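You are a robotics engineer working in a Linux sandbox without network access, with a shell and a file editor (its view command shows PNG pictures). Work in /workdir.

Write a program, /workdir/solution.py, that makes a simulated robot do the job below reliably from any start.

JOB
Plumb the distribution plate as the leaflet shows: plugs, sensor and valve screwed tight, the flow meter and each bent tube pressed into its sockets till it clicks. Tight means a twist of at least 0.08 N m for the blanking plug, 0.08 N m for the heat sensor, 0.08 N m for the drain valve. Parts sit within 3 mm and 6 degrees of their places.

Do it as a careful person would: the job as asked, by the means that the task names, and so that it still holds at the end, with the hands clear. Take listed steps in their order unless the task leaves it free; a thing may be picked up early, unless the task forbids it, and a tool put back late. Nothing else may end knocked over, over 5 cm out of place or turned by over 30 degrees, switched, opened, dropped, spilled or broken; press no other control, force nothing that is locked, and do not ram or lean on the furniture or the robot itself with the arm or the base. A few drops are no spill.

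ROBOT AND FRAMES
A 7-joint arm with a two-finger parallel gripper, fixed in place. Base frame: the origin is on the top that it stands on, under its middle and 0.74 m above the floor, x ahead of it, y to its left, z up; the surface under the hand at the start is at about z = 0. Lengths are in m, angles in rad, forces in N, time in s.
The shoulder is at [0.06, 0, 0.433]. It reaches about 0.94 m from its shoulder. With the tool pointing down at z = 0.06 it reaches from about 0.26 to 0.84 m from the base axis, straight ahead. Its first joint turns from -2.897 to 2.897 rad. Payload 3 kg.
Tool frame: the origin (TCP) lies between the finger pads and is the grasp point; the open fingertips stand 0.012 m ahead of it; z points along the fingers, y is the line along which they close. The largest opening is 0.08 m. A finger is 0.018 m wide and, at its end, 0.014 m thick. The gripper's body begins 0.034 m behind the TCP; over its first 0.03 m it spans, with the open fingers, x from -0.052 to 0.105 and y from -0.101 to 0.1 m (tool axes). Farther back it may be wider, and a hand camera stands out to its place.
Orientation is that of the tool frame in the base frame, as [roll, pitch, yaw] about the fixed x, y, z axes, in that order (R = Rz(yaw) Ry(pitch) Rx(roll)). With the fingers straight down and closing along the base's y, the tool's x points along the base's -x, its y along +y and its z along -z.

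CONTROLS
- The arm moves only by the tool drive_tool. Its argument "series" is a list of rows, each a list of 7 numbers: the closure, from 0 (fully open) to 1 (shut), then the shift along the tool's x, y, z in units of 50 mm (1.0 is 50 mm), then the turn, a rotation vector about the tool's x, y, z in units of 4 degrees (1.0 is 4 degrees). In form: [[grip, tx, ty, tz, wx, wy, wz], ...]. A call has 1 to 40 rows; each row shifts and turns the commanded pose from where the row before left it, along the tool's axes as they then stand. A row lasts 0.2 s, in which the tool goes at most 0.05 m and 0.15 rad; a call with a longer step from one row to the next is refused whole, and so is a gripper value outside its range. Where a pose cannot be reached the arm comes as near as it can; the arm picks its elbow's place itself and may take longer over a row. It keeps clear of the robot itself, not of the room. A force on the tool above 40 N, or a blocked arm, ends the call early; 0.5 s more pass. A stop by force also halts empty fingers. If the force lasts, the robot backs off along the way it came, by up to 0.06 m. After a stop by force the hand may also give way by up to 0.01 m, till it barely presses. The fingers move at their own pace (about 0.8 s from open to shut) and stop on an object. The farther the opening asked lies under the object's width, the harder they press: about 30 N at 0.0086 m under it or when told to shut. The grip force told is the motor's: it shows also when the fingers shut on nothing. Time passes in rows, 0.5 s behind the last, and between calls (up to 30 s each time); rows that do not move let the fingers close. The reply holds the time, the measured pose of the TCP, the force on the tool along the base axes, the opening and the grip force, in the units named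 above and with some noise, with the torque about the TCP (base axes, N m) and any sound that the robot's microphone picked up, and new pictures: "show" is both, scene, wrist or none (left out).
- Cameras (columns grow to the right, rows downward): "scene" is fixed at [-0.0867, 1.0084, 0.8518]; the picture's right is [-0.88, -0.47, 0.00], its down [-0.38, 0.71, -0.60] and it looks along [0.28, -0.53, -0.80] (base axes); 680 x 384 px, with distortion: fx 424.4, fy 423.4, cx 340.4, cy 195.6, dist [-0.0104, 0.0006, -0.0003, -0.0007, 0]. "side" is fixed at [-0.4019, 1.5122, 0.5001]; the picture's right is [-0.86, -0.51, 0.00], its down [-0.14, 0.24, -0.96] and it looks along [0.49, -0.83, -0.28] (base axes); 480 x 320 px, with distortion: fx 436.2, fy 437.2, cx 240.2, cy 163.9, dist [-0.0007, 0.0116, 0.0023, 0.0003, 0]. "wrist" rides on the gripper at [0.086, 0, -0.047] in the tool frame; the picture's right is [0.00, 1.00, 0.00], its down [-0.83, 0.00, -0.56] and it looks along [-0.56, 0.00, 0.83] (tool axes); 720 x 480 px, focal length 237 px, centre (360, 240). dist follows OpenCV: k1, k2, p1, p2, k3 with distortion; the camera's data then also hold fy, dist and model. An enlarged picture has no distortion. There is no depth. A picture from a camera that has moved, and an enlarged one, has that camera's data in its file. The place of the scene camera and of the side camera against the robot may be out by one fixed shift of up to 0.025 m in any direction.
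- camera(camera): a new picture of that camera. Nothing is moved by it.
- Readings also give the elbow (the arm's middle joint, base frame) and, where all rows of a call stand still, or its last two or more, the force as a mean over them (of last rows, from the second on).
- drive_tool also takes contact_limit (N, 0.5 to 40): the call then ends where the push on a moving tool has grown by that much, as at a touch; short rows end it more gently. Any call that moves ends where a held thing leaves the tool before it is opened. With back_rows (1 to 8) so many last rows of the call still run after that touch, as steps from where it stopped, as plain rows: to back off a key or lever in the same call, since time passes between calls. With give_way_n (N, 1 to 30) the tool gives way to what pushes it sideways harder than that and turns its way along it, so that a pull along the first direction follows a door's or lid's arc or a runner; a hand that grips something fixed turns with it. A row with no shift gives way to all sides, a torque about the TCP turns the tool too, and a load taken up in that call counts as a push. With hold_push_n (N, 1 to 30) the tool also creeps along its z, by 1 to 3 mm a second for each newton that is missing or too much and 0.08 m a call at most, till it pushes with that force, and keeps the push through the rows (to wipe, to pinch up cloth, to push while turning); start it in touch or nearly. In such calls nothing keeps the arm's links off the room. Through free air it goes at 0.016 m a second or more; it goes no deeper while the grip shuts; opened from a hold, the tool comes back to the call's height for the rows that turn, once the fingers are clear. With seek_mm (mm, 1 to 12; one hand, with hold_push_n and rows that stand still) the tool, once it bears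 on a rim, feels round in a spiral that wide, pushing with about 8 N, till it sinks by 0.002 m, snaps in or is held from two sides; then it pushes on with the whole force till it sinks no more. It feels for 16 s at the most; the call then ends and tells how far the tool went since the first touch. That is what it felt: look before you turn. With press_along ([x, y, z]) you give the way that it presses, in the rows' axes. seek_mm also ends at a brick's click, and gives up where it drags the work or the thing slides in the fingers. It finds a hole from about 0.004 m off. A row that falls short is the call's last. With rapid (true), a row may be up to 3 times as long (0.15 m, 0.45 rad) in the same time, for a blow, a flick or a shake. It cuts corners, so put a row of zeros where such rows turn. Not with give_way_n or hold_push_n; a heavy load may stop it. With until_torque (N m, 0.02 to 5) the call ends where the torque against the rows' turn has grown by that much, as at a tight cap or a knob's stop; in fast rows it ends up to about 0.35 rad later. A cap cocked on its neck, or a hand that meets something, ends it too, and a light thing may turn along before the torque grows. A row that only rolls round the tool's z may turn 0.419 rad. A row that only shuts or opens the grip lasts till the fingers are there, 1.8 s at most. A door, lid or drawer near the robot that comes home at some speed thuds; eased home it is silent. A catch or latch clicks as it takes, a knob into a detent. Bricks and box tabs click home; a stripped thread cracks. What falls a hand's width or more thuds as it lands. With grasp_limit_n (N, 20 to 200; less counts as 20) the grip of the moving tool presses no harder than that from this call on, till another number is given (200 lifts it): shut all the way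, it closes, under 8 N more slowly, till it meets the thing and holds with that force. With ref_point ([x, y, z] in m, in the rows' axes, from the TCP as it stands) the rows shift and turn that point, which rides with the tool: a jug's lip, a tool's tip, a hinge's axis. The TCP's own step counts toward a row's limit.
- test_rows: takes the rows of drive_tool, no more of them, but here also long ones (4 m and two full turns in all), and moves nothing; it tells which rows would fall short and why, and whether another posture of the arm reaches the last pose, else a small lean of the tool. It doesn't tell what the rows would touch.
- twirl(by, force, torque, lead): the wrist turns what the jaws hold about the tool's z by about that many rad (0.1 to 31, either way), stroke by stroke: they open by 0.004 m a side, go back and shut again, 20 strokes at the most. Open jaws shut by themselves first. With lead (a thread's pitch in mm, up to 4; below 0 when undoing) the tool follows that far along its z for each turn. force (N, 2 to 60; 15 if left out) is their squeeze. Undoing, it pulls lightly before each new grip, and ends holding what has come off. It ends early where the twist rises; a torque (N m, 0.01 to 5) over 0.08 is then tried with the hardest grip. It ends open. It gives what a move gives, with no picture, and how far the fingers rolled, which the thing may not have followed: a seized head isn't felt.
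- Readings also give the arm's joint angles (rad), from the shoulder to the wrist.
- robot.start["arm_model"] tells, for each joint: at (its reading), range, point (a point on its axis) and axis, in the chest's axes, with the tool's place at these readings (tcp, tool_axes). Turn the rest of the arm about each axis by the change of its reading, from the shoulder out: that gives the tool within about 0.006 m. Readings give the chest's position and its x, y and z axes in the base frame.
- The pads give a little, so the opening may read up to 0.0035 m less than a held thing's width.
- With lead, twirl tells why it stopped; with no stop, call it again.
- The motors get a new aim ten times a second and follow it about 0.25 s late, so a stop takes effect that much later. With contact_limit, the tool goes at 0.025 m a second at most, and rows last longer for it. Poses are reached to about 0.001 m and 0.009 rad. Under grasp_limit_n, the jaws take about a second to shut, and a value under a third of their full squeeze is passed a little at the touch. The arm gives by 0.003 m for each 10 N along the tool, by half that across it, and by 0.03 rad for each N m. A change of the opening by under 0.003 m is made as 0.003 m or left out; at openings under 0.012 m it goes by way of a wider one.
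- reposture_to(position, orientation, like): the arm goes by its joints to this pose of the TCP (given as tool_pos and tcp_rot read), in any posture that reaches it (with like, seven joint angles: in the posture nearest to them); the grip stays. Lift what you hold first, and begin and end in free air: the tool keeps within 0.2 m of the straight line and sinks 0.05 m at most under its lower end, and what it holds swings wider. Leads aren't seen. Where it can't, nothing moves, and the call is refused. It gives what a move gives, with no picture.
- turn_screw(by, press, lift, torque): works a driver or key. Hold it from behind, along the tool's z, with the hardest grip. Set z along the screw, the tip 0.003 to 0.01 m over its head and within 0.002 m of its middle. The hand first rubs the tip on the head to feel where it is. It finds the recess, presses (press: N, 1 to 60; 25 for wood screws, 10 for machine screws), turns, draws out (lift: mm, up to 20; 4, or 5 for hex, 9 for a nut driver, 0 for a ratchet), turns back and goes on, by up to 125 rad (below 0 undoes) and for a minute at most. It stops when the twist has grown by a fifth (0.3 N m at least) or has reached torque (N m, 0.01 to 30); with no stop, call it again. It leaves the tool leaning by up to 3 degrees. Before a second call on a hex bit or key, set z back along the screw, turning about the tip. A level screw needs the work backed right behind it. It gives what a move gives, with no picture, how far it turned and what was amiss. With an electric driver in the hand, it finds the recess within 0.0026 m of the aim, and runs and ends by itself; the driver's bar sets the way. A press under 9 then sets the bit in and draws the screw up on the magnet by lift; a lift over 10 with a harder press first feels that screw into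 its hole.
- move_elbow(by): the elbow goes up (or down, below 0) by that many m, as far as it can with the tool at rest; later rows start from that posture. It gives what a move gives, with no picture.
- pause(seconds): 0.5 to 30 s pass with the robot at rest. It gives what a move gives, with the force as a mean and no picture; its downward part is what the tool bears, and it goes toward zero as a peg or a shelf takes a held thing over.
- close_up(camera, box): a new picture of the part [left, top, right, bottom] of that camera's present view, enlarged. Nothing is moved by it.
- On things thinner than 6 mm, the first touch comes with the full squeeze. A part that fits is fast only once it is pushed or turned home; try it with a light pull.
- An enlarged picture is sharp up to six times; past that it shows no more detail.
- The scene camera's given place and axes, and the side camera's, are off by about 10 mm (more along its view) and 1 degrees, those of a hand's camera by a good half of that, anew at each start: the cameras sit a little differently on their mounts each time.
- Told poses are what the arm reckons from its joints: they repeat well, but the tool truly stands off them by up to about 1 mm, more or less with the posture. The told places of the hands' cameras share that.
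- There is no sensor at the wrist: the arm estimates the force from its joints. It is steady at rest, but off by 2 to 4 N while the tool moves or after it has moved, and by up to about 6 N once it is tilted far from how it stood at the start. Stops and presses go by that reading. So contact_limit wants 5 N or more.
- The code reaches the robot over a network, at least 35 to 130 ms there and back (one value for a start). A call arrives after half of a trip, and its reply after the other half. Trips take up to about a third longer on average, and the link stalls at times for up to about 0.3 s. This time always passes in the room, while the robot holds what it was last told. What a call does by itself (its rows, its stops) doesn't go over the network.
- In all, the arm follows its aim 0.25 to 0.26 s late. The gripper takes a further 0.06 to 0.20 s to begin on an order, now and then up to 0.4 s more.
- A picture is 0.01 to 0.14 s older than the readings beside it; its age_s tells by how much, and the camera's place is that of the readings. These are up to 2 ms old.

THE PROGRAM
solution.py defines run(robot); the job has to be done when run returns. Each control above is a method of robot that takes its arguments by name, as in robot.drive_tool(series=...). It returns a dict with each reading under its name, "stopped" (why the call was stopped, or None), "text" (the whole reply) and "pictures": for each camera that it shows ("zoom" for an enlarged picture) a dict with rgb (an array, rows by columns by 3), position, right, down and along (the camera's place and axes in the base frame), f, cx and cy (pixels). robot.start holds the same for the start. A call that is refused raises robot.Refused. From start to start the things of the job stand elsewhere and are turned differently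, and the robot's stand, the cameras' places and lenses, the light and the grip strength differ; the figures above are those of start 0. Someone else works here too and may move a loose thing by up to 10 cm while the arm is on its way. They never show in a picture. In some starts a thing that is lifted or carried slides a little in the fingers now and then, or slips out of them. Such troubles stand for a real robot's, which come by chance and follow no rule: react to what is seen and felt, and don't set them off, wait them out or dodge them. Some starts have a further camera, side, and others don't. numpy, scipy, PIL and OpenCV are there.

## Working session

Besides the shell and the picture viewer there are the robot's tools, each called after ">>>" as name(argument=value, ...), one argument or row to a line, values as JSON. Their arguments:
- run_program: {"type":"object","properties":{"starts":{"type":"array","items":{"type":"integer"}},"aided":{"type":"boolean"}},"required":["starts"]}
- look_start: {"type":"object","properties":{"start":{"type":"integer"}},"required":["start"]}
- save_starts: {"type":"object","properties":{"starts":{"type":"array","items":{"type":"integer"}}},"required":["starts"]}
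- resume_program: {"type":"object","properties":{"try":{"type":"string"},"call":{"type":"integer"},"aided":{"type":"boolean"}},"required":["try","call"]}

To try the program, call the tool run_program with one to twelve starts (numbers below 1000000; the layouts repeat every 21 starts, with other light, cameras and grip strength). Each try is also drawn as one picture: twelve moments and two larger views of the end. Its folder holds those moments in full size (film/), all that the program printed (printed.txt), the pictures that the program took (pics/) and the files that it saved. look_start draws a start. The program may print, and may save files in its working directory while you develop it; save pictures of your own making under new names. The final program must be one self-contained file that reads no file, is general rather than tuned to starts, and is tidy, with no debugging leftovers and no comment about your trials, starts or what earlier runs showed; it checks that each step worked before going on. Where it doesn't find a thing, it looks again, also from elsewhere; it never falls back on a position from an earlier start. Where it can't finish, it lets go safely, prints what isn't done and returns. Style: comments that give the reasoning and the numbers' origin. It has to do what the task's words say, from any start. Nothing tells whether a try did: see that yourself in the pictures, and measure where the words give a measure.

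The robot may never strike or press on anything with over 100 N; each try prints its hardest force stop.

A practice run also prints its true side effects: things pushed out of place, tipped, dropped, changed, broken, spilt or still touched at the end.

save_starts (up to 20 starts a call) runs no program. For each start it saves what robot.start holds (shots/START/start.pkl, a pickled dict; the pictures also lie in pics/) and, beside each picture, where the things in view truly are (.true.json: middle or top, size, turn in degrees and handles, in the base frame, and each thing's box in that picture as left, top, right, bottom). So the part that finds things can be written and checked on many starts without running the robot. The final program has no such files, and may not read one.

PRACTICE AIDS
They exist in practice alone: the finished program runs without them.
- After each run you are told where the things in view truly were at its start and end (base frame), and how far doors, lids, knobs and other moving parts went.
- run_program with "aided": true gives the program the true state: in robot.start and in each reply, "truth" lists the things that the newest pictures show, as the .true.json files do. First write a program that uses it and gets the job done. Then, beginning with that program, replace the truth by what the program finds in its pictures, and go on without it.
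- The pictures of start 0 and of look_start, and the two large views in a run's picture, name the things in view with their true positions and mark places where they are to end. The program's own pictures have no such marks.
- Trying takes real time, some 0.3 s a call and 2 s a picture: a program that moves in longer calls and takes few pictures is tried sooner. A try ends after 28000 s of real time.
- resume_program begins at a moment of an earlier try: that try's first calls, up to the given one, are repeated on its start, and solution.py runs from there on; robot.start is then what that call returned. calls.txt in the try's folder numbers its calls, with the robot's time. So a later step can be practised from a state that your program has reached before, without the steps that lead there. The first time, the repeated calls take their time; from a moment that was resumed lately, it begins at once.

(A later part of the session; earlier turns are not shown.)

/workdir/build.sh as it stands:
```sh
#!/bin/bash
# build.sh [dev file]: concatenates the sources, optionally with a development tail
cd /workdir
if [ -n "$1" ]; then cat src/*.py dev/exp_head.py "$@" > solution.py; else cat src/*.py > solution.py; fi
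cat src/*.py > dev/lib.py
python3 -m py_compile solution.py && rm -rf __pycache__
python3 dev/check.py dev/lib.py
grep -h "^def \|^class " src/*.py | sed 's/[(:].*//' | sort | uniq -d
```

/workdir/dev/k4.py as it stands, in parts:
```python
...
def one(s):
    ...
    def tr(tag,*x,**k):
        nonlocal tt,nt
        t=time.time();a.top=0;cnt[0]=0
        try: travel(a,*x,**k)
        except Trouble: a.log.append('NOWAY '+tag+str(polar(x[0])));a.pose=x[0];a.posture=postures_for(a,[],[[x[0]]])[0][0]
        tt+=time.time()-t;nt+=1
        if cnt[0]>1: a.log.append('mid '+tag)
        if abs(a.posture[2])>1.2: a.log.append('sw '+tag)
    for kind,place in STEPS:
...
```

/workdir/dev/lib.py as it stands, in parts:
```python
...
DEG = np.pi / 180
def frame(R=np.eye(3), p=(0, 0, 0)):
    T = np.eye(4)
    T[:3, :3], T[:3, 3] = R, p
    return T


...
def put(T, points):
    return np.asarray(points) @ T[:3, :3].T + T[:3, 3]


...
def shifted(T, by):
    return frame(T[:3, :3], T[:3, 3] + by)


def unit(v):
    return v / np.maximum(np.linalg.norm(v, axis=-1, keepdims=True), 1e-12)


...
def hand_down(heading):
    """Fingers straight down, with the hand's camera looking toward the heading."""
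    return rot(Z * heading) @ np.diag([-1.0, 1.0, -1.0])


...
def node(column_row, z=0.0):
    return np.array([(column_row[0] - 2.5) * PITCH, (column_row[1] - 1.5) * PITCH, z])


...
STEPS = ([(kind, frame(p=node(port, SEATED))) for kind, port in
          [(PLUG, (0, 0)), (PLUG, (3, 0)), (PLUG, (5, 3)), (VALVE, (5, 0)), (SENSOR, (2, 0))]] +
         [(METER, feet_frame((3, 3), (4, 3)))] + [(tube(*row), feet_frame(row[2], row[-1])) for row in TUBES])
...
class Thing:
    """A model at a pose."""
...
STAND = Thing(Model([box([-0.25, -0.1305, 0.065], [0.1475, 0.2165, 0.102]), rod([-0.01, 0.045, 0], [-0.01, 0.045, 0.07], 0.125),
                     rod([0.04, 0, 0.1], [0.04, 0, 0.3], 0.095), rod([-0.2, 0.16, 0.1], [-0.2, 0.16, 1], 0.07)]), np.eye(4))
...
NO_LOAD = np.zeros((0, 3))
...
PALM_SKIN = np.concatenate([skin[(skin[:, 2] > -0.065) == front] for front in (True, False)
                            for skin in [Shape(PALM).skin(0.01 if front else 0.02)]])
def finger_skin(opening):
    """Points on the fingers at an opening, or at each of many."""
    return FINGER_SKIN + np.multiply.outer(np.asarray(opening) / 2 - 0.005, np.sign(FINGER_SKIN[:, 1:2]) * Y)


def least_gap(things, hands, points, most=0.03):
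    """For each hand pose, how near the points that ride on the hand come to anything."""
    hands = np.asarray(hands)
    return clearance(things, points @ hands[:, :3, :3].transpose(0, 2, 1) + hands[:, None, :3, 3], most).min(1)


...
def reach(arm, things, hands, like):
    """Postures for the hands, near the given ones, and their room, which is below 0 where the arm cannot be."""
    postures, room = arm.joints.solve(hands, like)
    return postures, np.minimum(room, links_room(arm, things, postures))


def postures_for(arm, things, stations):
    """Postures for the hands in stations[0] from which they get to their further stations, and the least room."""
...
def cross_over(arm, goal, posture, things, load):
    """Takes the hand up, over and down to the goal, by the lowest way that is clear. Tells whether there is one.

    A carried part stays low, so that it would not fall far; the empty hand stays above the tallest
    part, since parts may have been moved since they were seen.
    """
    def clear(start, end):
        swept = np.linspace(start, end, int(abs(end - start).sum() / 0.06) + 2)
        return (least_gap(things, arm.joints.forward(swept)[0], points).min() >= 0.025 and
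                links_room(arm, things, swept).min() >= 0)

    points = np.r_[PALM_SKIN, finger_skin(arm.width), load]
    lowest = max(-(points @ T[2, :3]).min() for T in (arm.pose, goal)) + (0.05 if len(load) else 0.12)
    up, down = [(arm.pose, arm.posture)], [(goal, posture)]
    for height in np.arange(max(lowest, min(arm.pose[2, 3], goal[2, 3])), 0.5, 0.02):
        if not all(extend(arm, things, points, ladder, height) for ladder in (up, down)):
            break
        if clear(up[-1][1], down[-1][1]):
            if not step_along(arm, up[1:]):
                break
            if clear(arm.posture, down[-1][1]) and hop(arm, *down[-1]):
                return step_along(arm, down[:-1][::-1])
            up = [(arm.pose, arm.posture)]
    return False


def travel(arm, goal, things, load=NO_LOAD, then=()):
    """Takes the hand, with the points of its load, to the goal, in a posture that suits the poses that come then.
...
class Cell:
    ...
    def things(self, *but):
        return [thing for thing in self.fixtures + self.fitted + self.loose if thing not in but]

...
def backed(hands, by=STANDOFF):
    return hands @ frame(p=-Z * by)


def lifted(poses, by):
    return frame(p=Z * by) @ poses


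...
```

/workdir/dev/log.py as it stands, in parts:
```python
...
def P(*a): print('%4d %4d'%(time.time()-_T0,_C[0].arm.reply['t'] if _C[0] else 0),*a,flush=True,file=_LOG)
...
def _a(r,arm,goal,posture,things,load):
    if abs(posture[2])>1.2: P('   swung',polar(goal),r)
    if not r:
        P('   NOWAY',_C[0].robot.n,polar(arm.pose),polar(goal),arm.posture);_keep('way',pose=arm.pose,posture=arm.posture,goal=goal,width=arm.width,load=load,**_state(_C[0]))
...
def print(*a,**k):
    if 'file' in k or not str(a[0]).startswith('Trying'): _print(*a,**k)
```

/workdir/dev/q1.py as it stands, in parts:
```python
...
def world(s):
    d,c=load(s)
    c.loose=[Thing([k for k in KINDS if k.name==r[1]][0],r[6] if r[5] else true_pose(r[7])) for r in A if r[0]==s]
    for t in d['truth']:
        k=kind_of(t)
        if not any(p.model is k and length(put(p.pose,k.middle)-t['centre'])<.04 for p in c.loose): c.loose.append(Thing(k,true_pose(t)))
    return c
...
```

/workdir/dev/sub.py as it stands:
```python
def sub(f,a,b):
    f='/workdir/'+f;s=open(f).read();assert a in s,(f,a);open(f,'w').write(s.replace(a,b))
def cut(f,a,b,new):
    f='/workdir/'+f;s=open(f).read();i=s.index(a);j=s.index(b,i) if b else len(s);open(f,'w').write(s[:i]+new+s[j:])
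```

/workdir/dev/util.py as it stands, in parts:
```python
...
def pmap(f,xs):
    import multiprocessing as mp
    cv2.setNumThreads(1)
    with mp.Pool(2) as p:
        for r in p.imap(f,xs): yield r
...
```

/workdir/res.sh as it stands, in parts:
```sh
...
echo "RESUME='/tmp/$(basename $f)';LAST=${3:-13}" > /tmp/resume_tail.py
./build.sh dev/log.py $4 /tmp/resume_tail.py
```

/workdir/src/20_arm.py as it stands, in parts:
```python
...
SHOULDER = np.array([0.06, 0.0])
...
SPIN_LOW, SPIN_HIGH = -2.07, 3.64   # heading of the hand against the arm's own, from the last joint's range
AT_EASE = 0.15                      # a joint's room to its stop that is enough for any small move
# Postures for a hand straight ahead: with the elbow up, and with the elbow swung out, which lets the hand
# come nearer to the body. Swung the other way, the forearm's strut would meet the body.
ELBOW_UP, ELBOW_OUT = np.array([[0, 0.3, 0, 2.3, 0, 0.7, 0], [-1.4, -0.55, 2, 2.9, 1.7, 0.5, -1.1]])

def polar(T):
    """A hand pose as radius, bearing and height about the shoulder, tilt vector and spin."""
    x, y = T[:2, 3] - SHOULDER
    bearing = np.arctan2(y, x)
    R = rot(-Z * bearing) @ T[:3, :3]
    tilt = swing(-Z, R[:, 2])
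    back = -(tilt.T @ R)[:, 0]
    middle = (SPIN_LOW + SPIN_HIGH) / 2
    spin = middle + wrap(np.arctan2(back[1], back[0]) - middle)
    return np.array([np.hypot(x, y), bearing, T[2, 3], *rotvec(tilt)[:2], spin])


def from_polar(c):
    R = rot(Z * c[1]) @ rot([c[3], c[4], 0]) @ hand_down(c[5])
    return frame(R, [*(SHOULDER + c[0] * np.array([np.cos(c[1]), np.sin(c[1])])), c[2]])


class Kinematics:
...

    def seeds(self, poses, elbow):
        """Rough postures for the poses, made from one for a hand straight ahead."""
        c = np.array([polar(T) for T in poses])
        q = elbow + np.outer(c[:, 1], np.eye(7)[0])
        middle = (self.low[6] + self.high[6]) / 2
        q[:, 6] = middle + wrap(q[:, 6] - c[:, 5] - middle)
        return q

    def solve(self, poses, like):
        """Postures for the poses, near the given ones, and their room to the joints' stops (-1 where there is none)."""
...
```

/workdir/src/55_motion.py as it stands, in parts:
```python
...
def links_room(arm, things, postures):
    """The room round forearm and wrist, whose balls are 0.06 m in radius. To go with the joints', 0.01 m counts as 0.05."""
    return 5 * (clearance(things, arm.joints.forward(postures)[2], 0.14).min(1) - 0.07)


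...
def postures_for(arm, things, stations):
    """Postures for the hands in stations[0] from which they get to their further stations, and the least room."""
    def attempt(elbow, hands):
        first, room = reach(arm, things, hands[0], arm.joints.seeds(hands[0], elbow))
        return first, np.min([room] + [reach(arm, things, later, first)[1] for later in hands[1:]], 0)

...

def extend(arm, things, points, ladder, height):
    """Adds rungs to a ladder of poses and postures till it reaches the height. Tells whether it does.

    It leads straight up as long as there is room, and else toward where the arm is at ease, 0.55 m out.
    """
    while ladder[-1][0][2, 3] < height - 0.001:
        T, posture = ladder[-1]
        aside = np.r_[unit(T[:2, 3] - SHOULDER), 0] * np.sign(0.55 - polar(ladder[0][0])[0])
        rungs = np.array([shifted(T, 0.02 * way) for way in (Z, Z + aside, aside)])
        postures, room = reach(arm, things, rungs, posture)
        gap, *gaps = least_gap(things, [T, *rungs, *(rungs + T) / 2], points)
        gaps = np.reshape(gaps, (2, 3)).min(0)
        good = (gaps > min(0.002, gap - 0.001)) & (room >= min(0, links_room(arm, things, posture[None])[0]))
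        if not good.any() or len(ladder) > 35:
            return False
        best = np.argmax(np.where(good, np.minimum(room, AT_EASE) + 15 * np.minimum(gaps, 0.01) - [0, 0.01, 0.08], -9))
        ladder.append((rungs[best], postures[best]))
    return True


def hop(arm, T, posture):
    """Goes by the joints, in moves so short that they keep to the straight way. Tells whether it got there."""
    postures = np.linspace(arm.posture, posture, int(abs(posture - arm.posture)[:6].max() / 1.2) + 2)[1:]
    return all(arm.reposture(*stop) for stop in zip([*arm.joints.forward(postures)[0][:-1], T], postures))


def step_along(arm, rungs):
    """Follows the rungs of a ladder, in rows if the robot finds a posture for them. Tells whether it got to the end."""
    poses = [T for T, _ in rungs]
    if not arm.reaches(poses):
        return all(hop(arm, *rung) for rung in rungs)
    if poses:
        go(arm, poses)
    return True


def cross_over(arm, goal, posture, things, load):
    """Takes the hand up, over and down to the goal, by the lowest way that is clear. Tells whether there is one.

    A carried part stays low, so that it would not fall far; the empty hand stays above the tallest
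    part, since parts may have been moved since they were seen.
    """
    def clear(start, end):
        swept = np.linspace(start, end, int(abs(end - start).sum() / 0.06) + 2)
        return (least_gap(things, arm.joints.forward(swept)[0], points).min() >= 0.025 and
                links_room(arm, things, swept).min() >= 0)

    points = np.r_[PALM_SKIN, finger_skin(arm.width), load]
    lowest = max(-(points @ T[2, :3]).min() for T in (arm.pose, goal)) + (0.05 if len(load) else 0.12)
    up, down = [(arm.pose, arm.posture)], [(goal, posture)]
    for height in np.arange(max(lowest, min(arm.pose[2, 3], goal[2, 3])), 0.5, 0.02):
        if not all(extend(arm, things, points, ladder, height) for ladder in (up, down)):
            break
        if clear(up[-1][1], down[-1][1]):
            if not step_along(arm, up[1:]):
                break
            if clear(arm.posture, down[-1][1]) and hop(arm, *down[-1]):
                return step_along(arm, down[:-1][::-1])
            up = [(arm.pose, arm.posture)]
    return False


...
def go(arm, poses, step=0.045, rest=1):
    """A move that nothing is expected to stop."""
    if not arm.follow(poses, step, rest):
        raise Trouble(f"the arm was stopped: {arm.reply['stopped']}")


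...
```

```bash
cd /workdir/dev; cat > k7.py <<'EOF'
from q1 import *
c=world(25);a0=c.arm;K=a0.joints;rng=np.random.default_rng(0)
class Ideal:
    def __init__(s,a): s.joints,s.pose,s.posture,s.width=a.joints,a.pose,a.posture,.03;s.log=[];s.top=0;s.hops=0
    def reaches(s,p): return True
    def follow(s,ps,*a,**k):
        for T in ps:
            q,r=s.joints.solve([T],s.posture);s.pose,s.posture=T,q[0];s.top=max(s.top,T[2,3])
            if r[0]<0: s.log.append('ROW')
        return True
    def reposture(s,T,q): s.pose,s.posture=T,q;s.top=max(s.top,T[2,3]);s.hops+=1;return True
H=[]
while len(H)<200:
    t=rng.uniform(0,50)*DEG*(rng.random()<.5);an=rng.uniform(0,2*np.pi)
    T=from_polar([rng.uniform(.17,.31),rng.uniform(-1.4,1.4),rng.uniform(.01,.07),t*np.cos(an),t*np.sin(an),rng.uniform(SPIN_LOW,SPIN_HIGH)])
    if least_gap([STAND],[T,backed(T)],PALM_SKIN).min()>.004: H.append(T)
H=np.array(H);S=[backed(H),H,lifted(H,.035)]
def att(e):
    q,r=reach(a0,[STAND],S[0],K.seeds(S[0],e))
    return q,np.min([r]+[reach(a0,[STAND],s,q)[1] for s in S[1:]],0)
r0=att(ELBOW_UP)[1]
def one(e):
    q,r=att(np.array(e));ok=[];t=time.time()
    for i in np.flatnonzero((r>.04)&(r0<.1)):
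        a=Ideal(a0);a.pose=from_polar([.45,polar(H[i])[1]+rng.uniform(-.5,.5),.2,0,0,rng.uniform(-1.8,3.4)]);a.posture=K.solve([a.pose],K.seeds([a.pose],ELBOW_UP))[0][0]
        f=cross_over(a,S[0][i],q[i],[STAND],NO_LOAD);ok.append((f,a.top,a.hops,len(a.log)))
    ok=np.array(ok);return e,(r0<.1).sum(),len(ok),ok[:,0].sum(),np.percentile(ok[ok[:,0]>0,1],[50,90,100]),ok[:,2:].mean(0),(time.time()-t)/len(ok)
for r in pmap(one,[ELBOW_OUT,[.3,.4,0,2.7,2.3,0,-2],[.7,.4,-.4,2.8,1.7,.2,-1.3],[1.3,.6,-.7,2.8,2,.4,-1.4],[.1,.4,.2,2.7,1.9,-.1,-1.6],[.9,.5,-.4,2.8,2,.2,-1.6]]): print(*r)
EOF
time python3 k7.py
```

```text
[-1.4  -0.55  2.    2.9   1.7   0.5  -1.1 ] 134 110 108.0 [0.28 0.32 0.35] [1.96 0.  ] 0.08909183415499601
[0.3, 0.4, 0, 2.7, 2.3, 0, -2] 134 122 117.0 [0.16 0.17 0.2 ] [1.89 0.02] 0.07895278344388867
[0.7, 0.4, -0.4, 2.8, 1.7, 0.2, -1.3] 134 109 99.0 [0.15 0.16 0.21] [1.45 0.  ] 0.056622686736080625
[1.3, 0.6, -0.7, 2.8, 2, 0.4, -1.4] 134 118 109.0 [0.15 0.16 0.17] [1.76 0.  ] 0.05323872727862859
[0.1, 0.4, 0.2, 2.7, 1.9, -0.1, -1.6] 134 118 111.0 [0.15 0.17 0.18] [1.42 0.  ] 0.06672773320796126
[0.9, 0.5, -0.4, 2.8, 2, 0.2, -1.6] 134 120 110.0 [0.15 0.17 0.18] [1.49 0.  ] 0.05171556274096171
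real	0m25.514s
user	0m39.774s
sys	0m2.657s
```

```bash
cd /workdir; cat > /tmp/ed.py <<'EOF'
from sub import *
f='src/20_arm.py'
cut(f,'# Postures for a hand straight','def polar(T):','''# Postures for a hand straight ahead: the usual one, and one with the wrist turned to the far side of the hand,
# which lets the hand come nearer to the body.
USUAL, WRIST_OUT = np.array([[0, 0.3, 0, 2.3, 0, 0.7, 0], [0.3, 0.4, 0, 2.7, 2.3, 0, -2]])


''')
sub(f,"def seeds(self, poses, elbow):","def seeds(self, poses, ahead):")
sub(f,"q = elbow + np.outer","q = ahead + np.outer")
f='src/55_motion.py'
sub(f,"def attempt(elbow, hands):","def attempt(ahead, hands):");sub(f,"seeds(hands[0], elbow)","seeds(hands[0], ahead)")
sub(f,"ELBOW_UP","USUAL");sub(f,"ELBOW_OUT","WRIST_OUT");sub(f,"swung","others")
sub('src/60_sight.py',"ELBOW_UP","USUAL")
cut(f,'def extend(','def hop(','''def extend(arm, things, points, ladder, height):
    """Adds rungs to a ladder of poses and postures till it reaches the height. Tells whether it does.

    It leads straight up as long as there is room. Else it leads toward where the arm is at ease,
    0.55 m out, or turns the wrist toward its usual side.
    """
    aside = np.r_[unit(ladder[0][0][:2, 3] - SHOULDER), 0] * np.sign(0.55 - polar(ladder[0][0])[0])
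    while ladder[-1][0][2, 3] < height - 0.001:
        T, posture = ladder[-1]
        rungs = np.array([shifted(T, 0.02 * way) for way in (Z, Z + aside, aside)])
        gap, *gaps = least_gap(things, [T, *rungs, *(rungs + T) / 2], points)
        gaps = np.tile(np.reshape(gaps, (2, 3)).min(0), 2)
        unwound = posture + np.clip(posture[4], -0.3, 0.3) * np.array([0, 0, 0, 0, -1, 0, 1])
        postures, room = reach(arm, things, np.r_[rungs, rungs], np.repeat([posture, unwound], 3, 0))
        good = (gaps > min(0.002, gap - 0.001)) & (room >= min(0, links_room(arm, things, posture[None])[0]))
        if not good.any() or len(ladder) > 35:
            return False
        merit = np.minimum(room, AT_EASE) + 15 * np.minimum(gaps, 0.01) - [0, 0.01, 0.08, 0.015, 0.025, 0.085]
        best = np.argmax(np.where(good, merit, -np.inf))
        ladder.append((rungs[best % 3], postures[best]))
    return True


''')
cut(f,'def step_along(','def cross_over(','''def step_along(arm, rungs):
    """Follows the rungs of a ladder; by the joints where the posture matters. Tells whether it got to the end."""
    if not rungs:
        return True
    poses, postures = zip(*rungs)
    if abs(np.diff([arm.posture, *postures], axis=0))[:, 4].max() > 0.2 or not arm.reaches(poses):
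        return all(hop(arm, *rung) for rung in rungs)
    go(arm, poses)
    return True


''')
sub('dev/log.py',"if abs(posture[2])>1.2: P('   swung',polar(goal),r)","if abs(posture[4])>1.6: P('   wrist out',polar(goal),r)")
sub('dev/k4.py',"if abs(a.posture[2])>1.2","if abs(a.posture[4])>1.6")
EOF
cd dev; PYTHONPATH=. python3 /tmp/ed.py; cd ..; ./build.sh dev/log.py; cd dev; sed -i 's/ELBOW_UP/USUAL/g; s/\[ELBOW_OUT,/[/; s/\[STAND\],NO_LOAD)/[STAND],np.array([[0,0,.15]]))/' k7.py; time python3 k7.py
```

```text
24 lines over 120 
[0.3, 0.4, 0, 2.7, 2.3, 0, -2] 134 122 112.0 [0.21 0.22 0.48] [6.53 0.  ] 0.1384950153163222
[0.7, 0.4, -0.4, 2.8, 1.7, 0.2, -1.3] 134 109 97.0 [0.21 0.3  0.48] [7.04 0.01] 0.1466326451082842
[1.3, 0.6, -0.7, 2.8, 2, 0.4, -1.4] 134 118 107.0 [0.22 0.33 0.48] [8.17 0.  ] 0.17085359258166813
[0.1, 0.4, 0.2, 2.7, 1.9, -0.1, -1.6] 134 118 107.0 [0.21 0.22 0.48] [7.14 0.  ] 0.1844911231832989
[0.9, 0.5, -0.4, 2.8, 2, 0.2, -1.6] 134 120 108.0 [0.21 0.24 0.48] [7.03 0.  ] 0.12871463100115457
real	0m53.971s
user	1m14.128s
sys	0m3.499s
```

```bash
cd /workdir/dev; sed -n '1,/^r0=/p' k7.py > k8.py; cat >> k8.py <<'EOF'
q,r=att(WRIST_OUT);pts=np.r_[PALM_SKIN,finger_skin(.03)]
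n=0
for i in np.flatnonzero((r>.04)&(r0<.1)):
    L=[(S[0][i],q[i])]
    if not extend(a0,[STAND],pts,L,.3):
        print(polar(S[0][i]),'%.2f'%r[i],len(L),polar(L[-1][0])[[0,2]],L[0][1],L[-1][1],links_room(a0,[STAND],L[-1][1][None]),least_gap([STAND],[L[-1][0]],pts)*1e3)
EOF
python3 k8.py
```

```text
[ 0.28 -1.39  0.11  0.    0.   -1.88] 0.34 8 [0.28 0.25] [-1.67  0.44  0.54  2.7   1.81 -0.23  0.27] [-2.61  0.2   1.34  2.55  2.78 -0.57 -0.84] [0.35] [30.]
[ 0.26 -0.33  0.12  0.    0.    3.53] 0.25 9 [0.3  0.24] [-0.35  0.34  0.32  2.79  1.89 -0.11  1.15] [-1.41  0.27  1.23  2.53  2.65 -0.57  0.16] [0.35] [30.]
[ 0.28 -0.01  0.09  0.    0.    2.42] 0.15 9 [0.28 0.25] [ 0.07  0.47  0.17  2.62  2.17 -0.09  1.93] [-1.33  0.2   1.44  2.58  2.77 -0.57  1.15] [0.35] [30.]
[ 0.28 -0.6   0.07  0.37 -0.03  2.92] 0.32 5 [0.3  0.13] [-0.82  0.46  0.22  2.72  1.72  0.28  1.61] [-0.78  0.2   0.18  2.83  1.34  0.35  2.04] [0.35] [30.]
[ 0.3   0.7   0.11  0.    0.   -0.66] 0.20 8 [0.32 0.23] [ 0.28  0.51  0.65  2.63  1.87 -0.31 -1.06] [-0.11  0.29  0.94  2.44  2.7  -0.57 -2.  ] [0.35] [30.]
[0.19 0.49 0.08 0.   0.   1.99] 0.15 11 [0.29 0.24] [ 0.86  0.48 -0.12  2.76  2.63  0.11  1.93] [-0.57  0.24  1.18  2.53  2.71 -0.56  1.65] [0.35] [30.]
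[0.18 0.22 0.07 0.   0.   2.54] 0.19 11 [0.26 0.25] [ 0.71  0.51 -0.18  2.79  2.6   0.17  1.46] [-1.27  0.21  1.62  2.63  2.74 -0.56  1.08] [0.35] [30.]
[ 0.28 -0.77  0.08  0.    0.    0.31] 0.35 10 [0.3  0.24] [-0.61  0.51  0.1   2.61  2.11 -0.06 -2.18] [-1.78  0.25  1.14  2.5   2.71 -0.57 -2.97] [0.35] [30.]
[ 0.29 -0.21  0.12  0.    0.    3.49] 0.18 8 [0.31 0.24] [-0.65  0.47  0.68  2.67  1.86 -0.3   1.1 ] [-1.15  0.26  1.07  2.48  2.71 -0.57  0.14] [0.35] [30.]
[0.3  0.52 0.11 0.   0.   3.05] 0.07 8 [0.32 0.23] [ 0.11  0.52  0.63  2.62  1.85 -0.31  1.53] [-0.27  0.29  0.91  2.44  2.7  -0.56  0.57] [0.35] [30.]
[ 0.24 -1.33  0.07  0.    0.    2.97] 0.27 11 [0.28 0.25] [-0.99  0.53 -0.08  2.65  2.39  0.06  1.19] [-2.59  0.22  1.39  2.57  2.73 -0.58  0.65] [0.35] [30.]
[ 0.25 -1.37  0.1   0.    0.    2.02] 0.15 8 [0.29 0.24] [-1.3   0.43  0.12  2.64  2.51 -0.09  1.93] [-2.4   0.19  1.14  2.54  2.8  -0.55  1.51] [0.35] [30.]
[ 0.28  0.51  0.08 -0.06 -0.22  1.21] 0.15 14 [0.38 0.28] [ 1.29  0.54 -0.46  2.67  2.69  0.22 -3.5 ] [-0.66  0.28  1.41  2.43  2.42 -0.58 -3.55] [0.35] [30.]
[ 0.25 -0.86  0.07  0.    0.    0.82] 0.25 11 [0.27 0.25] [-0.55  0.55 -0.05  2.62  2.34  0.04 -2.9 ] [-2.16  0.22  1.43  2.59  2.73 -0.56 -3.48] [0.35] [30.]
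[ 0.25 -0.32  0.1   0.    0.    1.31] 0.23 7 [0.27 0.22] [-0.08  0.42  0.04  2.71  2.23 -0.02 -3.26] [-1.52  0.38  1.42  2.67  2.35 -0.55 -3.54] [0.35] [30.]
[ 0.27 -0.04  0.12  0.    0.    2.36] 0.15 8 [0.29 0.24] [-0.23  0.4   0.41  2.66  2.19 -0.19  1.93] [-1.13  0.24  1.22  2.54  2.7  -0.56  1.28] [0.35] [30.]
[ 0.29 -0.64  0.1   0.    0.    1.17] 0.35 7 [0.29 0.22] [-0.77  0.46  0.38  2.67  1.83 -0.17 -2.78] [-1.71  0.36  1.26  2.58  2.45 -0.56 -3.54] [0.35] [30.]
[ 0.25 -1.08  0.1   0.    0.   -2.03] 0.33 10 [0.29 0.24] [-0.87  0.41  0.07  2.71  2.18 -0.04  0.13] [-2.19  0.27  1.26  2.54  2.66 -0.57 -0.56] [0.35] [30.]
[ 0.27 -0.4   0.11  0.    0.    2.22] 0.15 8 [0.31 0.23] [-0.49  0.41  0.31  2.64  2.32 -0.16  1.93] [-1.29  0.26  1.01  2.48  2.73 -0.56  1.39] [0.35] [30.]
[ 0.24 -0.97  0.07  0.    0.    0.52] 0.20 11 [0.26 0.25] [-0.63  0.52 -0.07  2.66  2.38  0.05 -2.63] [-2.49  0.21  1.66  2.63  2.74 -0.57 -3.18] [0.35] [30.]
[ 0.28 -0.18  0.12  0.    0.    0.38] 0.31 8 [0.3  0.24] [-0.52  0.42  0.6   2.73  1.83 -0.24 -1.99] [-1.21  0.25  1.17  2.52  2.7  -0.56 -3.02] [0.35] [30.]
[ 0.29 -0.09  0.11  0.    0.    0.92] 0.13 8 [0.31 0.23] [-0.42  0.47  0.57  2.67  1.82 -0.26 -2.56] [-1.    0.3   1.05  2.48  2.64 -0.56 -3.51] [0.35] [30.]
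[0.27 0.26 0.07 0.   0.   1.41] 0.17 8 [0.27 0.21] [ 0.49  0.54  0.02  2.6   2.23 -0.01 -3.39] [-0.92  0.43  1.4   2.67  2.27 -0.57 -3.56] [0.35] [30.]
[ 0.26 -0.86  0.1   0.    0.    2.26] 0.15 9 [0.3  0.24] [-0.77  0.43  0.15  2.66  2.31 -0.09  1.93] [-1.89  0.24  1.16  2.52  2.72 -0.57  1.36] [0.35] [30.]
[ 0.25  0.43  0.07 -0.03  0.06  0.61] 0.35 10 [0.27 0.23] [ 0.65  0.55  0.07  2.62  2.18 -0.06 -2.51] [-0.46  0.23  1.03  2.56  2.73 -0.57 -3.25] [0.35] [30.]
[ 0.23 -1.27  0.11  0.    0.    3.11] 0.28 3 [0.25 0.13] [-1.03  0.37  0.05  2.76  2.23 -0.02  1.23] [-1.21  0.26  0.27  2.9   1.56 -0.07  1.94] [0.35] [30.]
[ 0.24 -0.34  0.1   0.    0.    1.98] 0.15 8 [0.28 0.24] [-0.27  0.43  0.11  2.65  2.55 -0.08  1.93] [-1.42  0.19  1.18  2.55  2.8  -0.55  1.55] [0.35] [30.]
[ 0.23 -0.58  0.09  0.    0.    2.8 ] 0.32 3 [0.23 0.13] [-0.27  0.44 -0.04  2.72  2.35  0.02  1.42] [-0.56  0.26  0.32  2.87  1.9  -0.08  1.91] [0.35] [30.]
[ 0.25 -0.91  0.08  0.    0.   -0.41] 0.26 11 [0.29 0.24] [-0.62  0.48 -0.03  2.67  2.31  0.02 -1.63] [-2.08  0.25  1.3   2.55  2.68 -0.57 -2.2 ] [0.35] [30.]
[ 0.26 -1.36  0.07  0.    0.   -0.39] 0.35 11 [0.28 0.25] [-1.08  0.54 -0.02  2.61  2.3   0.02 -1.65] [-2.62  0.22  1.39  2.56  2.73 -0.58 -2.27] [0.35] [30.]
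[ 0.26 -1.18  0.11  0.    0.   -1.37] 0.32 9 [0.28 0.25] [-1.05  0.39  0.15  2.72  2.08 -0.07 -0.44] [-2.45  0.22  1.4   2.58  2.72 -0.56 -1.28] [0.35] [30.]
[ 0.26 -0.43  0.09  0.    0.   -1.95] 0.35 9 [0.26 0.25] [-0.23  0.45  0.07  2.68  2.18 -0.04  0.03] [-1.98  0.21  1.68  2.64  2.74 -0.57 -0.71] [0.35] [30.]
[ 0.26 -0.13  0.07  0.    0.   -0.38] 0.35 11 [0.28 0.25] [ 0.16  0.55 -0.03  2.6   2.31  0.02 -1.67] [-1.35  0.23  1.36  2.57  2.71 -0.57 -2.26] [0.35] [30.]
[ 0.29  0.05  0.1   0.    0.   -0.54] 0.35 8 [0.29 0.24] [-0.18  0.47  0.48  2.67  1.81 -0.22 -1.07] [-1.    0.21  1.17  2.53  2.78 -0.56 -2.19] [0.35] [30.]
[0.28 0.53 0.1  0.   0.   2.34] 0.15 9 [0.3  0.24] [ 0.51  0.45  0.25  2.62  2.22 -0.14  1.93] [-0.52  0.24  1.18  2.52  2.71 -0.57  1.29] [0.35] [30.]
[ 0.26 -1.17  0.1  -0.01 -0.    2.73] 0.35 9 [0.3  0.24] [-0.93  0.43  0.05  2.69  2.22 -0.04  1.61] [-2.15  0.23  1.12  2.53  2.71 -0.55  0.91] [0.35] [30.]
[ 0.27 -0.82  0.12  0.    0.   -0.12] 0.27 8 [0.29 0.24] [-1.01  0.38  0.47  2.77  1.79 -0.17 -1.42] [-1.92  0.25  1.23  2.55  2.68 -0.55 -2.5 ] [0.35] [30.]
[ 0.29 -0.46  0.1   0.    0.    3.27] 0.35 9 [0.31 0.24] [-0.58  0.48  0.37  2.65  1.83 -0.17  1.39] [-1.34  0.27  1.    2.46  2.71 -0.58  0.35] [0.35] [30.]
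[0.27 0.89 0.07 0.   0.   2.84] 0.20 10 [0.27 0.25] [ 1.13  0.52  0.01  2.61  2.24 -0.01  1.46] [-0.57  0.21  1.59  2.61  2.74 -0.58  0.77] [0.35] [30.]
[ 0.26  0.09  0.09  0.    0.   -0.06] 0.35 10 [0.28 0.25] [ 0.32  0.48  0.03  2.65  2.22 -0.02 -1.9 ] [-1.13  0.24  1.35  2.57  2.7  -0.57 -2.57] [0.35] [30.]
[ 0.28  0.66  0.1  -0.63  0.1   0.93] 0.04 2 [0.28 0.12] [ 1.49  0.83 -0.31  2.29  2.66 -0.53 -3.04] [ 1.53  0.78 -0.37  2.31  2.72 -0.55 -3.12] [0.35] [30.]
[ 0.24 -0.28  0.1  -0.15 -0.15  3.25] 0.15 11 [0.32 0.28] [ 0.68  0.5  -0.53  2.73  2.71  0.09  0.81] [ 1.09 -0.03 -1.16  2.52  2.74 -0.56  0.44] [0.35] [30.]
[ 0.24 -1.04  0.09 -0.02  0.01  2.38] 0.21 9 [0.28 0.25] [-0.73  0.47 -0.03  2.68  2.33 -0.01  1.86] [-2.08  0.16  1.15  2.54  2.82 -0.56  1.15] [0.35] [30.]
[ 0.28 -0.76  0.11  0.    0.   -2.  ] 0.31 8 [0.28 0.25] [-0.91  0.4   0.42  2.73  1.81 -0.17  0.43] [-2.09  0.2   1.45  2.58  2.76 -0.57 -0.69] [0.35] [30.]
[0.22 0.45 0.11 0.   0.   2.57] 0.24 9 [0.26 0.25] [ 0.71  0.33  0.04  2.8   2.25 -0.02  1.77] [-1.07  0.21  1.65  2.62  2.74 -0.57  1.05] [0.35] [30.]
[0.18 0.14 0.1  0.   0.   2.56] 0.19 11 [0.3  0.24] [ 0.6   0.4  -0.15  2.83  2.54  0.1   1.5 ] [-0.86  0.28  1.15  2.5   2.65 -0.57  1.13] [0.35] [30.]
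[0.26 0.59 0.09 0.   0.   0.6 ] 0.35 9 [0.26 0.25] [ 0.78  0.45  0.08  2.67  2.16 -0.04 -2.5 ] [-0.89  0.21  1.62  2.62  2.74 -0.57 -3.26] [0.35] [30.]
[ 0.26 -1.38  0.11  0.    0.    3.42] 0.32 9 [0.28 0.25] [-1.25  0.4   0.15  2.72  2.08 -0.07  1.06] [-2.63  0.22  1.38  2.58  2.72 -0.56  0.22] [0.35] [30.]
[ 0.27 -0.03  0.07  0.    0.   -1.88] 0.35 10 [0.27 0.25] [ 0.22  0.56  0.    2.58  2.26 -0.   -0.13] [-1.32  0.19  1.41  2.59  2.77 -0.55 -0.83] [0.35] [30.]
[ 0.2  -0.14  0.09 -0.49  0.26  0.83] 0.11 4 [0.2  0.15] [ 0.45  0.76 -0.06  2.46  2.58 -0.46 -2.87] [ 0.51  0.57 -0.16  2.54  2.72 -0.55 -3.06] [0.35] [30.]
[ 0.25 -0.31  0.06 -0.11 -0.09  0.47] 0.15 14 [0.29 0.28] [ 0.38  0.62 -0.34  2.62  2.71  0.12 -2.77] [ 0.34 -0.06 -0.48  2.58  2.85 -0.57 -3.19] [0.35] [30.]
[0.22 0.42 0.08 0.   0.   2.75] 0.32 11 [0.24 0.26] [ 0.8   0.48 -0.1   2.72  2.44  0.07  1.38] [-1.39  0.23  1.95  2.69  2.74 -0.57  0.88] [0.35] [30.]
[ 0.25 -1.09  0.08  0.    0.    2.45] 0.25 11 [0.31 0.24] [-0.79  0.51 -0.04  2.65  2.33  0.03  1.77] [-2.02  0.29  1.07  2.48  2.67 -0.57  1.22] [0.35] [30.]
[ 0.27 -0.93  0.11  0.    0.   -0.2 ] 0.31 8 [0.27 0.25] [-0.9   0.39  0.26  2.73  1.95 -0.1  -1.49] [-2.36  0.21  1.56  2.62  2.74 -0.56 -2.47] [0.35] [30.]
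[ 0.27 -0.37  0.08  0.    0.    3.36] 0.35 11 [0.31 0.24] [-0.15  0.52  0.03  2.61  2.21 -0.02  0.96] [-1.29  0.29  1.06  2.47  2.67 -0.58  0.31] [0.35] [30.]
[ 0.2  -0.34  0.06 -0.03 -0.04  3.13] 0.15 13 [0.3  0.26] [ 0.22  0.57 -0.25  2.75  2.7   0.21  0.8 ] [-1.56  0.13  1.33  2.53  2.83 -0.56  0.38] [0.35] [30.]
[ 0.27 -0.57  0.08  0.    0.    0.54] 0.35 10 [0.29 0.24] [-0.36  0.51  0.05  2.61  2.19 -0.03 -2.48] [-1.61  0.25  1.17  2.53  2.7  -0.56 -3.18] [0.35] [30.]
[ 0.25 -0.64  0.06 -0.09  0.25 -0.95] 0.10 6 [0.25 0.16] [-0.95  0.78  0.54  2.48  2.05 -0.48 -0.96] [-0.91  0.45  0.44  2.48  2.68 -0.56 -1.61] [0.35] [30.]
[ 0.27  0.48  0.09  0.    0.   -2.02] 0.35 9 [0.27 0.25] [ 0.67  0.48  0.08  2.64  2.16 -0.04  0.12] [-0.84  0.2   1.45  2.6   2.76 -0.55 -0.67] [0.35] [30.]
[ 0.25 -0.23  0.08  0.    0.    0.89] 0.35 10 [0.25 0.26] [ 0.07  0.51 -0.04  2.65  2.33  0.03 -2.95] [-1.92  0.23  1.83  2.67  2.72 -0.57 -3.52] [0.35] [30.]
[ 0.3  -0.26  0.11  0.    0.   -1.59] 0.22 8 [0.32 0.23] [-0.69  0.5   0.66  2.63  1.89 -0.32 -0.15] [-1.1   0.28  0.97  2.45  2.71 -0.57 -1.07] [0.35] [30.]
[ 0.24 -0.27  0.06  0.    0.    0.58] 0.34 12 [0.28 0.24] [ 0.09  0.56 -0.1   2.65  2.43  0.08 -2.74] [-1.5   0.24  1.37  2.58  2.69 -0.55 -3.2 ] [0.35] [30.]
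[ 0.26 -0.91  0.09  0.    0.   -0.81] 0.33 10 [0.28 0.25] [-0.69  0.45  0.05  2.67  2.21 -0.03 -1.13] [-2.22  0.22  1.44  2.58  2.74 -0.57 -1.86] [0.35] [30.]
[ 0.27 -0.16  0.06  0.    0.    0.7 ] 0.35 11 [0.29 0.24] [ 0.1   0.56 -0.01  2.58  2.27  0.   -2.71] [-1.29  0.25  1.27  2.54  2.7  -0.58 -3.33] [0.35] [30.]
[0.25 0.57 0.12 0.   0.   1.11] 0.25 8 [0.31 0.22] [ 0.58  0.34  0.29  2.78  1.92 -0.1  -2.75] [-0.37  0.38  1.11  2.49  2.48 -0.58 -3.53] [0.35] [30.]
[ 0.26 -0.92  0.09  0.    0.    1.27] 0.27 8 [0.26 0.23] [-0.69  0.48  0.04  2.65  2.22 -0.02 -3.23] [-2.22  0.37  1.52  2.69  2.4  -0.56 -3.54] [0.35] [30.]
[ 0.27 -1.06  0.09  0.    0.    0.59] 0.35 9 [0.27 0.25] [-0.91  0.47  0.12  2.64  2.1  -0.06 -2.44] [-2.38  0.2   1.45  2.59  2.76 -0.56 -3.28] [0.35] [30.]
[ 0.26 -1.25  0.09  0.    0.    2.33] 0.15 9 [0.3  0.23] [-1.13  0.46  0.13  2.64  2.26 -0.08  1.93] [-2.14  0.25  1.02  2.49  2.72 -0.56  1.29] [0.35] [30.]
[ 0.26 -0.59  0.12  0.    0.   -0.69] 0.25 9 [0.3  0.24] [-0.58  0.34  0.3   2.78  1.91 -0.1  -0.94] [-1.67  0.27  1.23  2.53  2.65 -0.57 -1.9 ] [0.35] [30.]
[0.26 0.3  0.09 0.04 0.   2.49] 0.18 10 [0.28 0.25] [ 0.46  0.46  0.09  2.67  2.13 -0.01  1.9 ] [-0.98  0.26  1.39  2.56  2.73 -0.57  1.11] [0.35] [30.]
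[ 0.29  0.97  0.09  0.    0.   -1.32] 0.26 9 [0.31 0.23] [ 0.95  0.47  0.28  2.64  1.9  -0.13 -0.35] [ 0.1   0.27  1.01  2.47  2.71 -0.57 -1.34] [0.35] [30.]
[0.28 0.33 0.1  0.   0.   2.7 ] 0.21 9 [0.3  0.24] [ 0.36  0.46  0.24  2.66  1.95 -0.11  1.87] [-0.61  0.26  1.07  2.49  2.71 -0.56  0.93] [0.35] [30.]
[ 0.23 -0.61  0.07  0.    0.    2.8 ] 0.28 12 [0.27 0.25] [-0.24  0.53 -0.09  2.67  2.42  0.07  1.34] [-1.95  0.22  1.48  2.59  2.74 -0.57  0.82] [0.35] [30.]
[0.2  0.49 0.12 0.   0.   2.54] 0.20 9 [0.3  0.24] [ 0.82  0.31 -0.02  2.83  2.35  0.01  1.71] [-0.51  0.28  1.14  2.5   2.65 -0.57  1.15] [0.35] [30.]
[ 0.22 -1.37  0.1   0.    0.    2.85] 0.27 10 [0.28 0.24] [-1.04  0.39 -0.04  2.77  2.36  0.02  1.37] [-2.57  0.24  1.34  2.58  2.69 -0.56  0.81] [0.35] [30.]
[ 0.28 -0.38  0.11  0.    0.    1.43] 0.33 6 [0.28 0.21] [-0.44  0.41  0.33  2.71  1.87 -0.14 -3.05] [-1.51  0.44  1.35  2.66  2.24 -0.57 -3.56] [0.35] [30.]
[ 0.3  -0.52  0.1   0.    0.    0.01] 0.35 8 [0.3  0.24] [-0.72  0.48  0.44  2.65  1.81 -0.2  -1.62] [-1.5   0.22  1.09  2.52  2.77 -0.55 -2.73] [0.35] [30.]
[ 0.29 -0.12  0.1   0.    0.    0.94] 0.35 8 [0.31 0.22] [-0.37  0.47  0.5   2.67  1.81 -0.23 -2.55] [-0.98  0.31  1.01  2.48  2.63 -0.55 -3.51] [0.35] [30.]
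[ 0.22 -0.7   0.09  0.    0.    3.22] 0.24 6 [0.28 0.13] [-0.33  0.45 -0.09  2.74  2.42  0.06  0.92] [-0.32  0.25 -0.07  2.89  1.31  0.02  2.06] [0.35] [30.]
[0.19 0.12 0.07 0.   0.   2.5 ] 0.21 11 [0.27 0.25] [ 0.59  0.51 -0.18  2.78  2.58  0.16  1.51] [-1.32  0.21  1.57  2.61  2.74 -0.57  1.12] [0.35] [30.]
[ 0.19  0.05  0.11 -0.17  0.3  -1.64] 0.11 5 [0.21 0.17] [-0.16  0.6   0.53  2.66  2.23 -0.47 -0.29] [-0.14  0.41  0.44  2.59  2.65 -0.57 -0.8 ] [0.35] [30.]
[0.25 0.33 0.11 0.   0.   1.06] 0.28 8 [0.29 0.23] [ 0.48  0.36  0.15  2.75  2.09 -0.06 -2.87] [-0.8   0.32  1.3   2.57  2.55 -0.57 -3.53] [0.35] [30.]
[ 0.26 -1.03  0.11  0.    0.    2.57] 0.15 9 [0.28 0.25] [-0.95  0.39  0.2   2.72  2.05 -0.09  1.93] [-2.27  0.23  1.38  2.57  2.72 -0.57  1.07] [0.35] [30.]
[ 0.29 -0.41  0.08  0.    0.   -0.51] 0.35 9 [0.29 0.24] [-0.3   0.5   0.14  2.61  2.07 -0.07 -1.32] [-1.53  0.2   1.23  2.55  2.78 -0.55 -2.21] [0.35] [30.]
[0.25 0.1  0.11 0.   0.   0.65] 0.29 8 [0.27 0.25] [ 0.23  0.37  0.16  2.74  2.08 -0.06 -2.45] [-1.27  0.21  1.49  2.6   2.75 -0.56 -3.33] [0.35] [30.]
[ 0.23 -0.05  0.07  0.    0.    2.61] 0.32 11 [0.27 0.25] [ 0.33  0.52 -0.11  2.69  2.46  0.09  1.5 ] [-1.49  0.21  1.57  2.62  2.74 -0.56  1.01] [0.35] [30.]
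```

```bash
cd /workdir/dev; sed -n '1,/^r0=/p' k7.py > k8.py; cat >> k8.py <<'EOF'
import lib,inspect as I
src=I.getsource(lib.extend)
q,r=att(WRIST_OUT);pts=np.r_[PALM_SKIN,finger_skin(.03)]
def one(v):
    w,cap,pen=v
    s=src.replace("np.minimum(room, AT_EASE) + 15 * np.minimum(gaps, 0.01) - [0, 0.01, 0.08, 0.015, 0.025, 0.085]","np.minimum(room, %s) + 15 * np.minimum(gaps, 0.01) - %s - %s*np.maximum(abs(postures[:,4])-1,0)"%(cap,pen,w))
    ns=dict(vars(lib));exec(s,ns);o=[]
    for i in np.flatnonzero((r>.04)&(r0<.1)):
        L=[(S[0][i],q[i])];f=ns['extend'](a0,[STAND],pts,L,.32);o.append((f,L[-1][0][2,3],len(L)))
    o=np.array(o);return v,o[:,0].mean().round(2),(o[:,1]>.2).mean().round(2),o[:,2].mean().round(1)
for x in pmap(one,[(w,cap,pen) for w in (.15,.4,1) for cap in (.1,.15) for pen in ([0,.01,.08,.005,.015,.085],[0,.01,.03,.005,.015,.035])]): print(*x)
EOF
python3 k8.py
```

```text
(0.15, 0.1, [0, 0.01, 0.08, 0.005, 0.015, 0.085]) 0.61 0.88 11.2
(0.15, 0.1, [0, 0.01, 0.03, 0.005, 0.015, 0.035]) 0.61 0.88 11.9
(0.15, 0.15, [0, 0.01, 0.08, 0.005, 0.015, 0.085]) 0.61 0.88 11.3
(0.15, 0.15, [0, 0.01, 0.03, 0.005, 0.015, 0.035]) 0.61 0.88 12.3
(0.4, 0.1, [0, 0.01, 0.08, 0.005, 0.015, 0.085]) 0.61 0.87 11.0
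(0.4, 0.1, [0, 0.01, 0.03, 0.005, 0.015, 0.035]) 0.61 0.68 11.8
(0.4, 0.15, [0, 0.01, 0.08, 0.005, 0.015, 0.085]) 0.61 0.88 11.2
(0.4, 0.15, [0, 0.01, 0.03, 0.005, 0.015, 0.035]) 0.61 0.68 12.2
(1, 0.1, [0, 0.01, 0.08, 0.005, 0.015, 0.085]) 0.61 0.69 11.3
(1, 0.1, [0, 0.01, 0.03, 0.005, 0.015, 0.035]) 0.61 0.62 11.8
(1, 0.15, [0, 0.01, 0.08, 0.005, 0.015, 0.085]) 0.61 0.69 11.4
(1, 0.15, [0, 0.01, 0.03, 0.005, 0.015, 0.035]) 0.61 0.62 12.2
```

```bash
cd /workdir; cat > /tmp/ed.py <<'EOF'
from sub import *
f='src/55_motion.py'
cut(f,'def extend(','def hop(','''def extend(arm, things, points, ladder, height):
    """Adds rungs to a ladder of poses and postures, up to the height if the arm gets there.

    It leads straight up as long as there is room, and else toward where the arm is at ease, 0.55 m out.
    """
    aside = np.r_[unit(ladder[0][0][:2, 3] - SHOULDER), 0] * np.sign(0.55 - polar(ladder[0][0])[0])
    while ladder[-1][0][2, 3] < height - 0.001 and len(ladder) < 30:
        T, posture = ladder[-1]
        rungs = np.array([shifted(T, 0.02 * way) for way in (Z, Z + aside, aside)])
        postures, room = reach(arm, things, rungs, posture)
        gap, *gaps = least_gap(things, [T, *rungs, *(rungs + T) / 2], points)
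        gaps = np.reshape(gaps, (2, 3)).min(0)
        good = (gaps > min(0.002, gap - 0.001)) & (room > min(0.03, links_room(arm, things, posture[None])[0]))
        if not good.any():
            return
        best = np.argmax(np.where(good, np.minimum(room, AT_EASE) + 15 * np.minimum(gaps, 0.01) - [0, 0.01, 0.12], -np.inf))
        ladder.append((rungs[best], postures[best]))


''')
cut(f,'def step_along(','def cross_over(','''def step_along(arm, rungs):
    """Follows the rungs of a ladder, by the joints if rows would fall short. Tells whether it got to the end."""
    poses = [T for T, _ in rungs]
    if not arm.reaches(poses):
        return all(hop(arm, *rung) for rung in rungs)
    if poses:
        go(arm, poses)
    return True


''')
sub(f,"""        if not all(extend(arm, things, points, ladder, height) for ladder in (up, down)):
            break
""","""        for ladder in up, down:
            extend(arm, things, points, ladder, height)
""")
EOF
cd dev; PYTHONPATH=. python3 /tmp/ed.py; cd ..; ./build.sh dev/log.py; cd dev; sed -n '1,/^H=\[\]/p' k7.py > k9.py; cat >> k9.py <<'EOF'
import lib
def one(s):
    c=world(s);a0=c.arm;rng=np.random.default_rng(s);H=[]
    c.fitted=[Thing(k,c.plate@P) for k,P in STEPS[:9]];th=c.things();o=[]
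    pts=np.r_[PALM_SKIN,finger_skin(.03)]
    while len(o)<30:
        t=rng.uniform(0,50)*DEG*(rng.random()<.5);an=rng.uniform(0,2*np.pi)
        T=from_polar([rng.uniform(.17,.31),polar(c.plate)[1]+rng.uniform(-.9,.9),rng.uniform(.01,.07),t*np.cos(an),t*np.sin(an),rng.uniform(SPIN_LOW,SPIN_HIGH)])
        if least_gap(th,[T,backed(T),lifted(T,.03),lifted(T,.06),lifted(backed(T),.05)],pts).min()<.004: continue
        (q,),(r,)=postures_for(a0,c.fixtures,[[backed(T)],[T],[lifted(T,.035)]])
        if r<.04: continue
        a=Ideal(a0);a.pose=from_polar([.45,polar(c.plate)[1]+rng.uniform(-.3,.3),.3,0,0,rng.uniform(-1.8,3.4)]);a.posture=postures_for(a,[],[[a.pose]])[0][0]
        res=[abs(q[4])>1.6,0,0,0];t0=time.time()
        try:
            travel(a,backed(T),th,then=[T,lifted(T,.035)]);res[1]=1;a.follow([T,lifted(T,.03)]);a.top=0
            G=frame(hand_down(rng.uniform(0,6.3)),put(c.plate,node((rng.integers(6),0),.12)))
            travel(a,G,th,np.array([[0,0,.025]]));res[2]=1;res[3]=a.top
        except Trouble: print(s,res,polar(T),'%.2f'%r)
        o.append(res+[time.time()-t0,len(a.log)])
    o=np.array(o);return s,o.mean(0),o[:,3].max()
for x in pmap(one,[21,23,25,28,31,32,36,37]): print(*x)
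EOF
time python3 k9.py | tail -40
```

```text
25 lines over 120 
36 [np.True_, 1, 0, 0] [ 0.26 -0.73  0.03  0.    0.    3.03] 0.10
32 [np.True_, 1, 0, 0] [ 0.18  0.04  0.07 -0.06  0.27  1.24] 0.10
37 [np.True_, 1, 0, 0] [ 0.19 -0.9   0.07 -0.07  0.02  0.44] 0.10
21 [0.57 1.   1.   0.15 0.99 0.03] 0.38
23 [0.77 1.   1.   0.13 0.97 0.03] 0.16007544240819951
25 [0.63 1.   1.   0.14 1.04 0.  ] 0.1801441060665845
28 [0.83 1.   1.   0.14 0.99 0.  ] 0.2695437450205588
31 [0.77 1.   1.   0.13 0.85 0.07] 0.16003806907924706
32 [0.87 1.   0.97 0.14 1.44 0.  ] 0.22008304129268177
36 [0.83 1.   0.97 0.13 1.42 0.1 ] 0.1524297199451512
37 [0.77 1.   0.97 0.13 1.22 0.  ] 0.16000849635332468
real	2m33.120s
user	4m47.023s
sys	0m1.818s
```

```bash
cd /workdir/dev; sed -i 's/except Trouble: print(s,res,polar(T),.%.2f.%r)/except Trouble:\n            L=[(a.pose,a.posture)];P2=np.r_[pts,[[0,0,.025]]];extend(a,th,P2,L,.5);print(s,res,polar(T),len(L),polar(L[-1][0]),a.posture,L[-1][1],least_gap(th,[x[0] for x in L],P2)*1e3,links_room(a,th,np.array([x[1] for x in L])))/; s/\[21,23,25,28,31,32,36,37\]/[32,36,37]/' k9.py; time python3 k9.py | tail
```

```text
36 [np.True_, 1, 0, 0] [ 0.26 -0.73  0.03  0.    0.    3.03] 1 [ 0.26 -0.73  0.06  0.    0.    3.03] [-1.48  0.87  0.82  2.83  1.07 -0.58  2.08] [-1.48  0.87  0.82  2.83  1.07 -0.58  2.08] [27.68] [0.35]
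32 [np.True_, 1, 0, 0] [ 0.18  0.04  0.07 -0.06  0.27  1.24] 5 [ 0.18  0.04  0.18 -0.06  0.27  1.24] [-0.28  0.58  0.6   2.75  2.08 -0.36 -3.06] [-0.68  0.38  0.95  2.75  2.51 -0.54 -3.54] [12.53 12.53 12.53 12.53 12.53] [0.35 0.35 0.35 0.35 0.35]
37 [np.True_, 1, 0, 0] [ 0.19 -0.9   0.07 -0.07  0.02  0.44] 3 [ 0.21 -0.9   0.14 -0.07  0.02  0.44] [-0.21  0.44 -0.25  2.82  2.41  0.07 -2.4 ] [-0.63  0.22  0.19  2.94  1.85 -0.1  -1.83] [ 4.45 24.27 24.27] [0.22 0.32 0.32]
32 [0.87 1.   0.97 0.14 1.37 0.  ] 0.22008304129268177
36 [0.83 1.   0.97 0.13 1.41 0.1 ] 0.1524297199451512
37 [0.77 1.   0.97 0.13 1.26 0.  ] 0.16000849635332468
real	1m23.104s
user	2m4.939s
sys	0m1.503s
```

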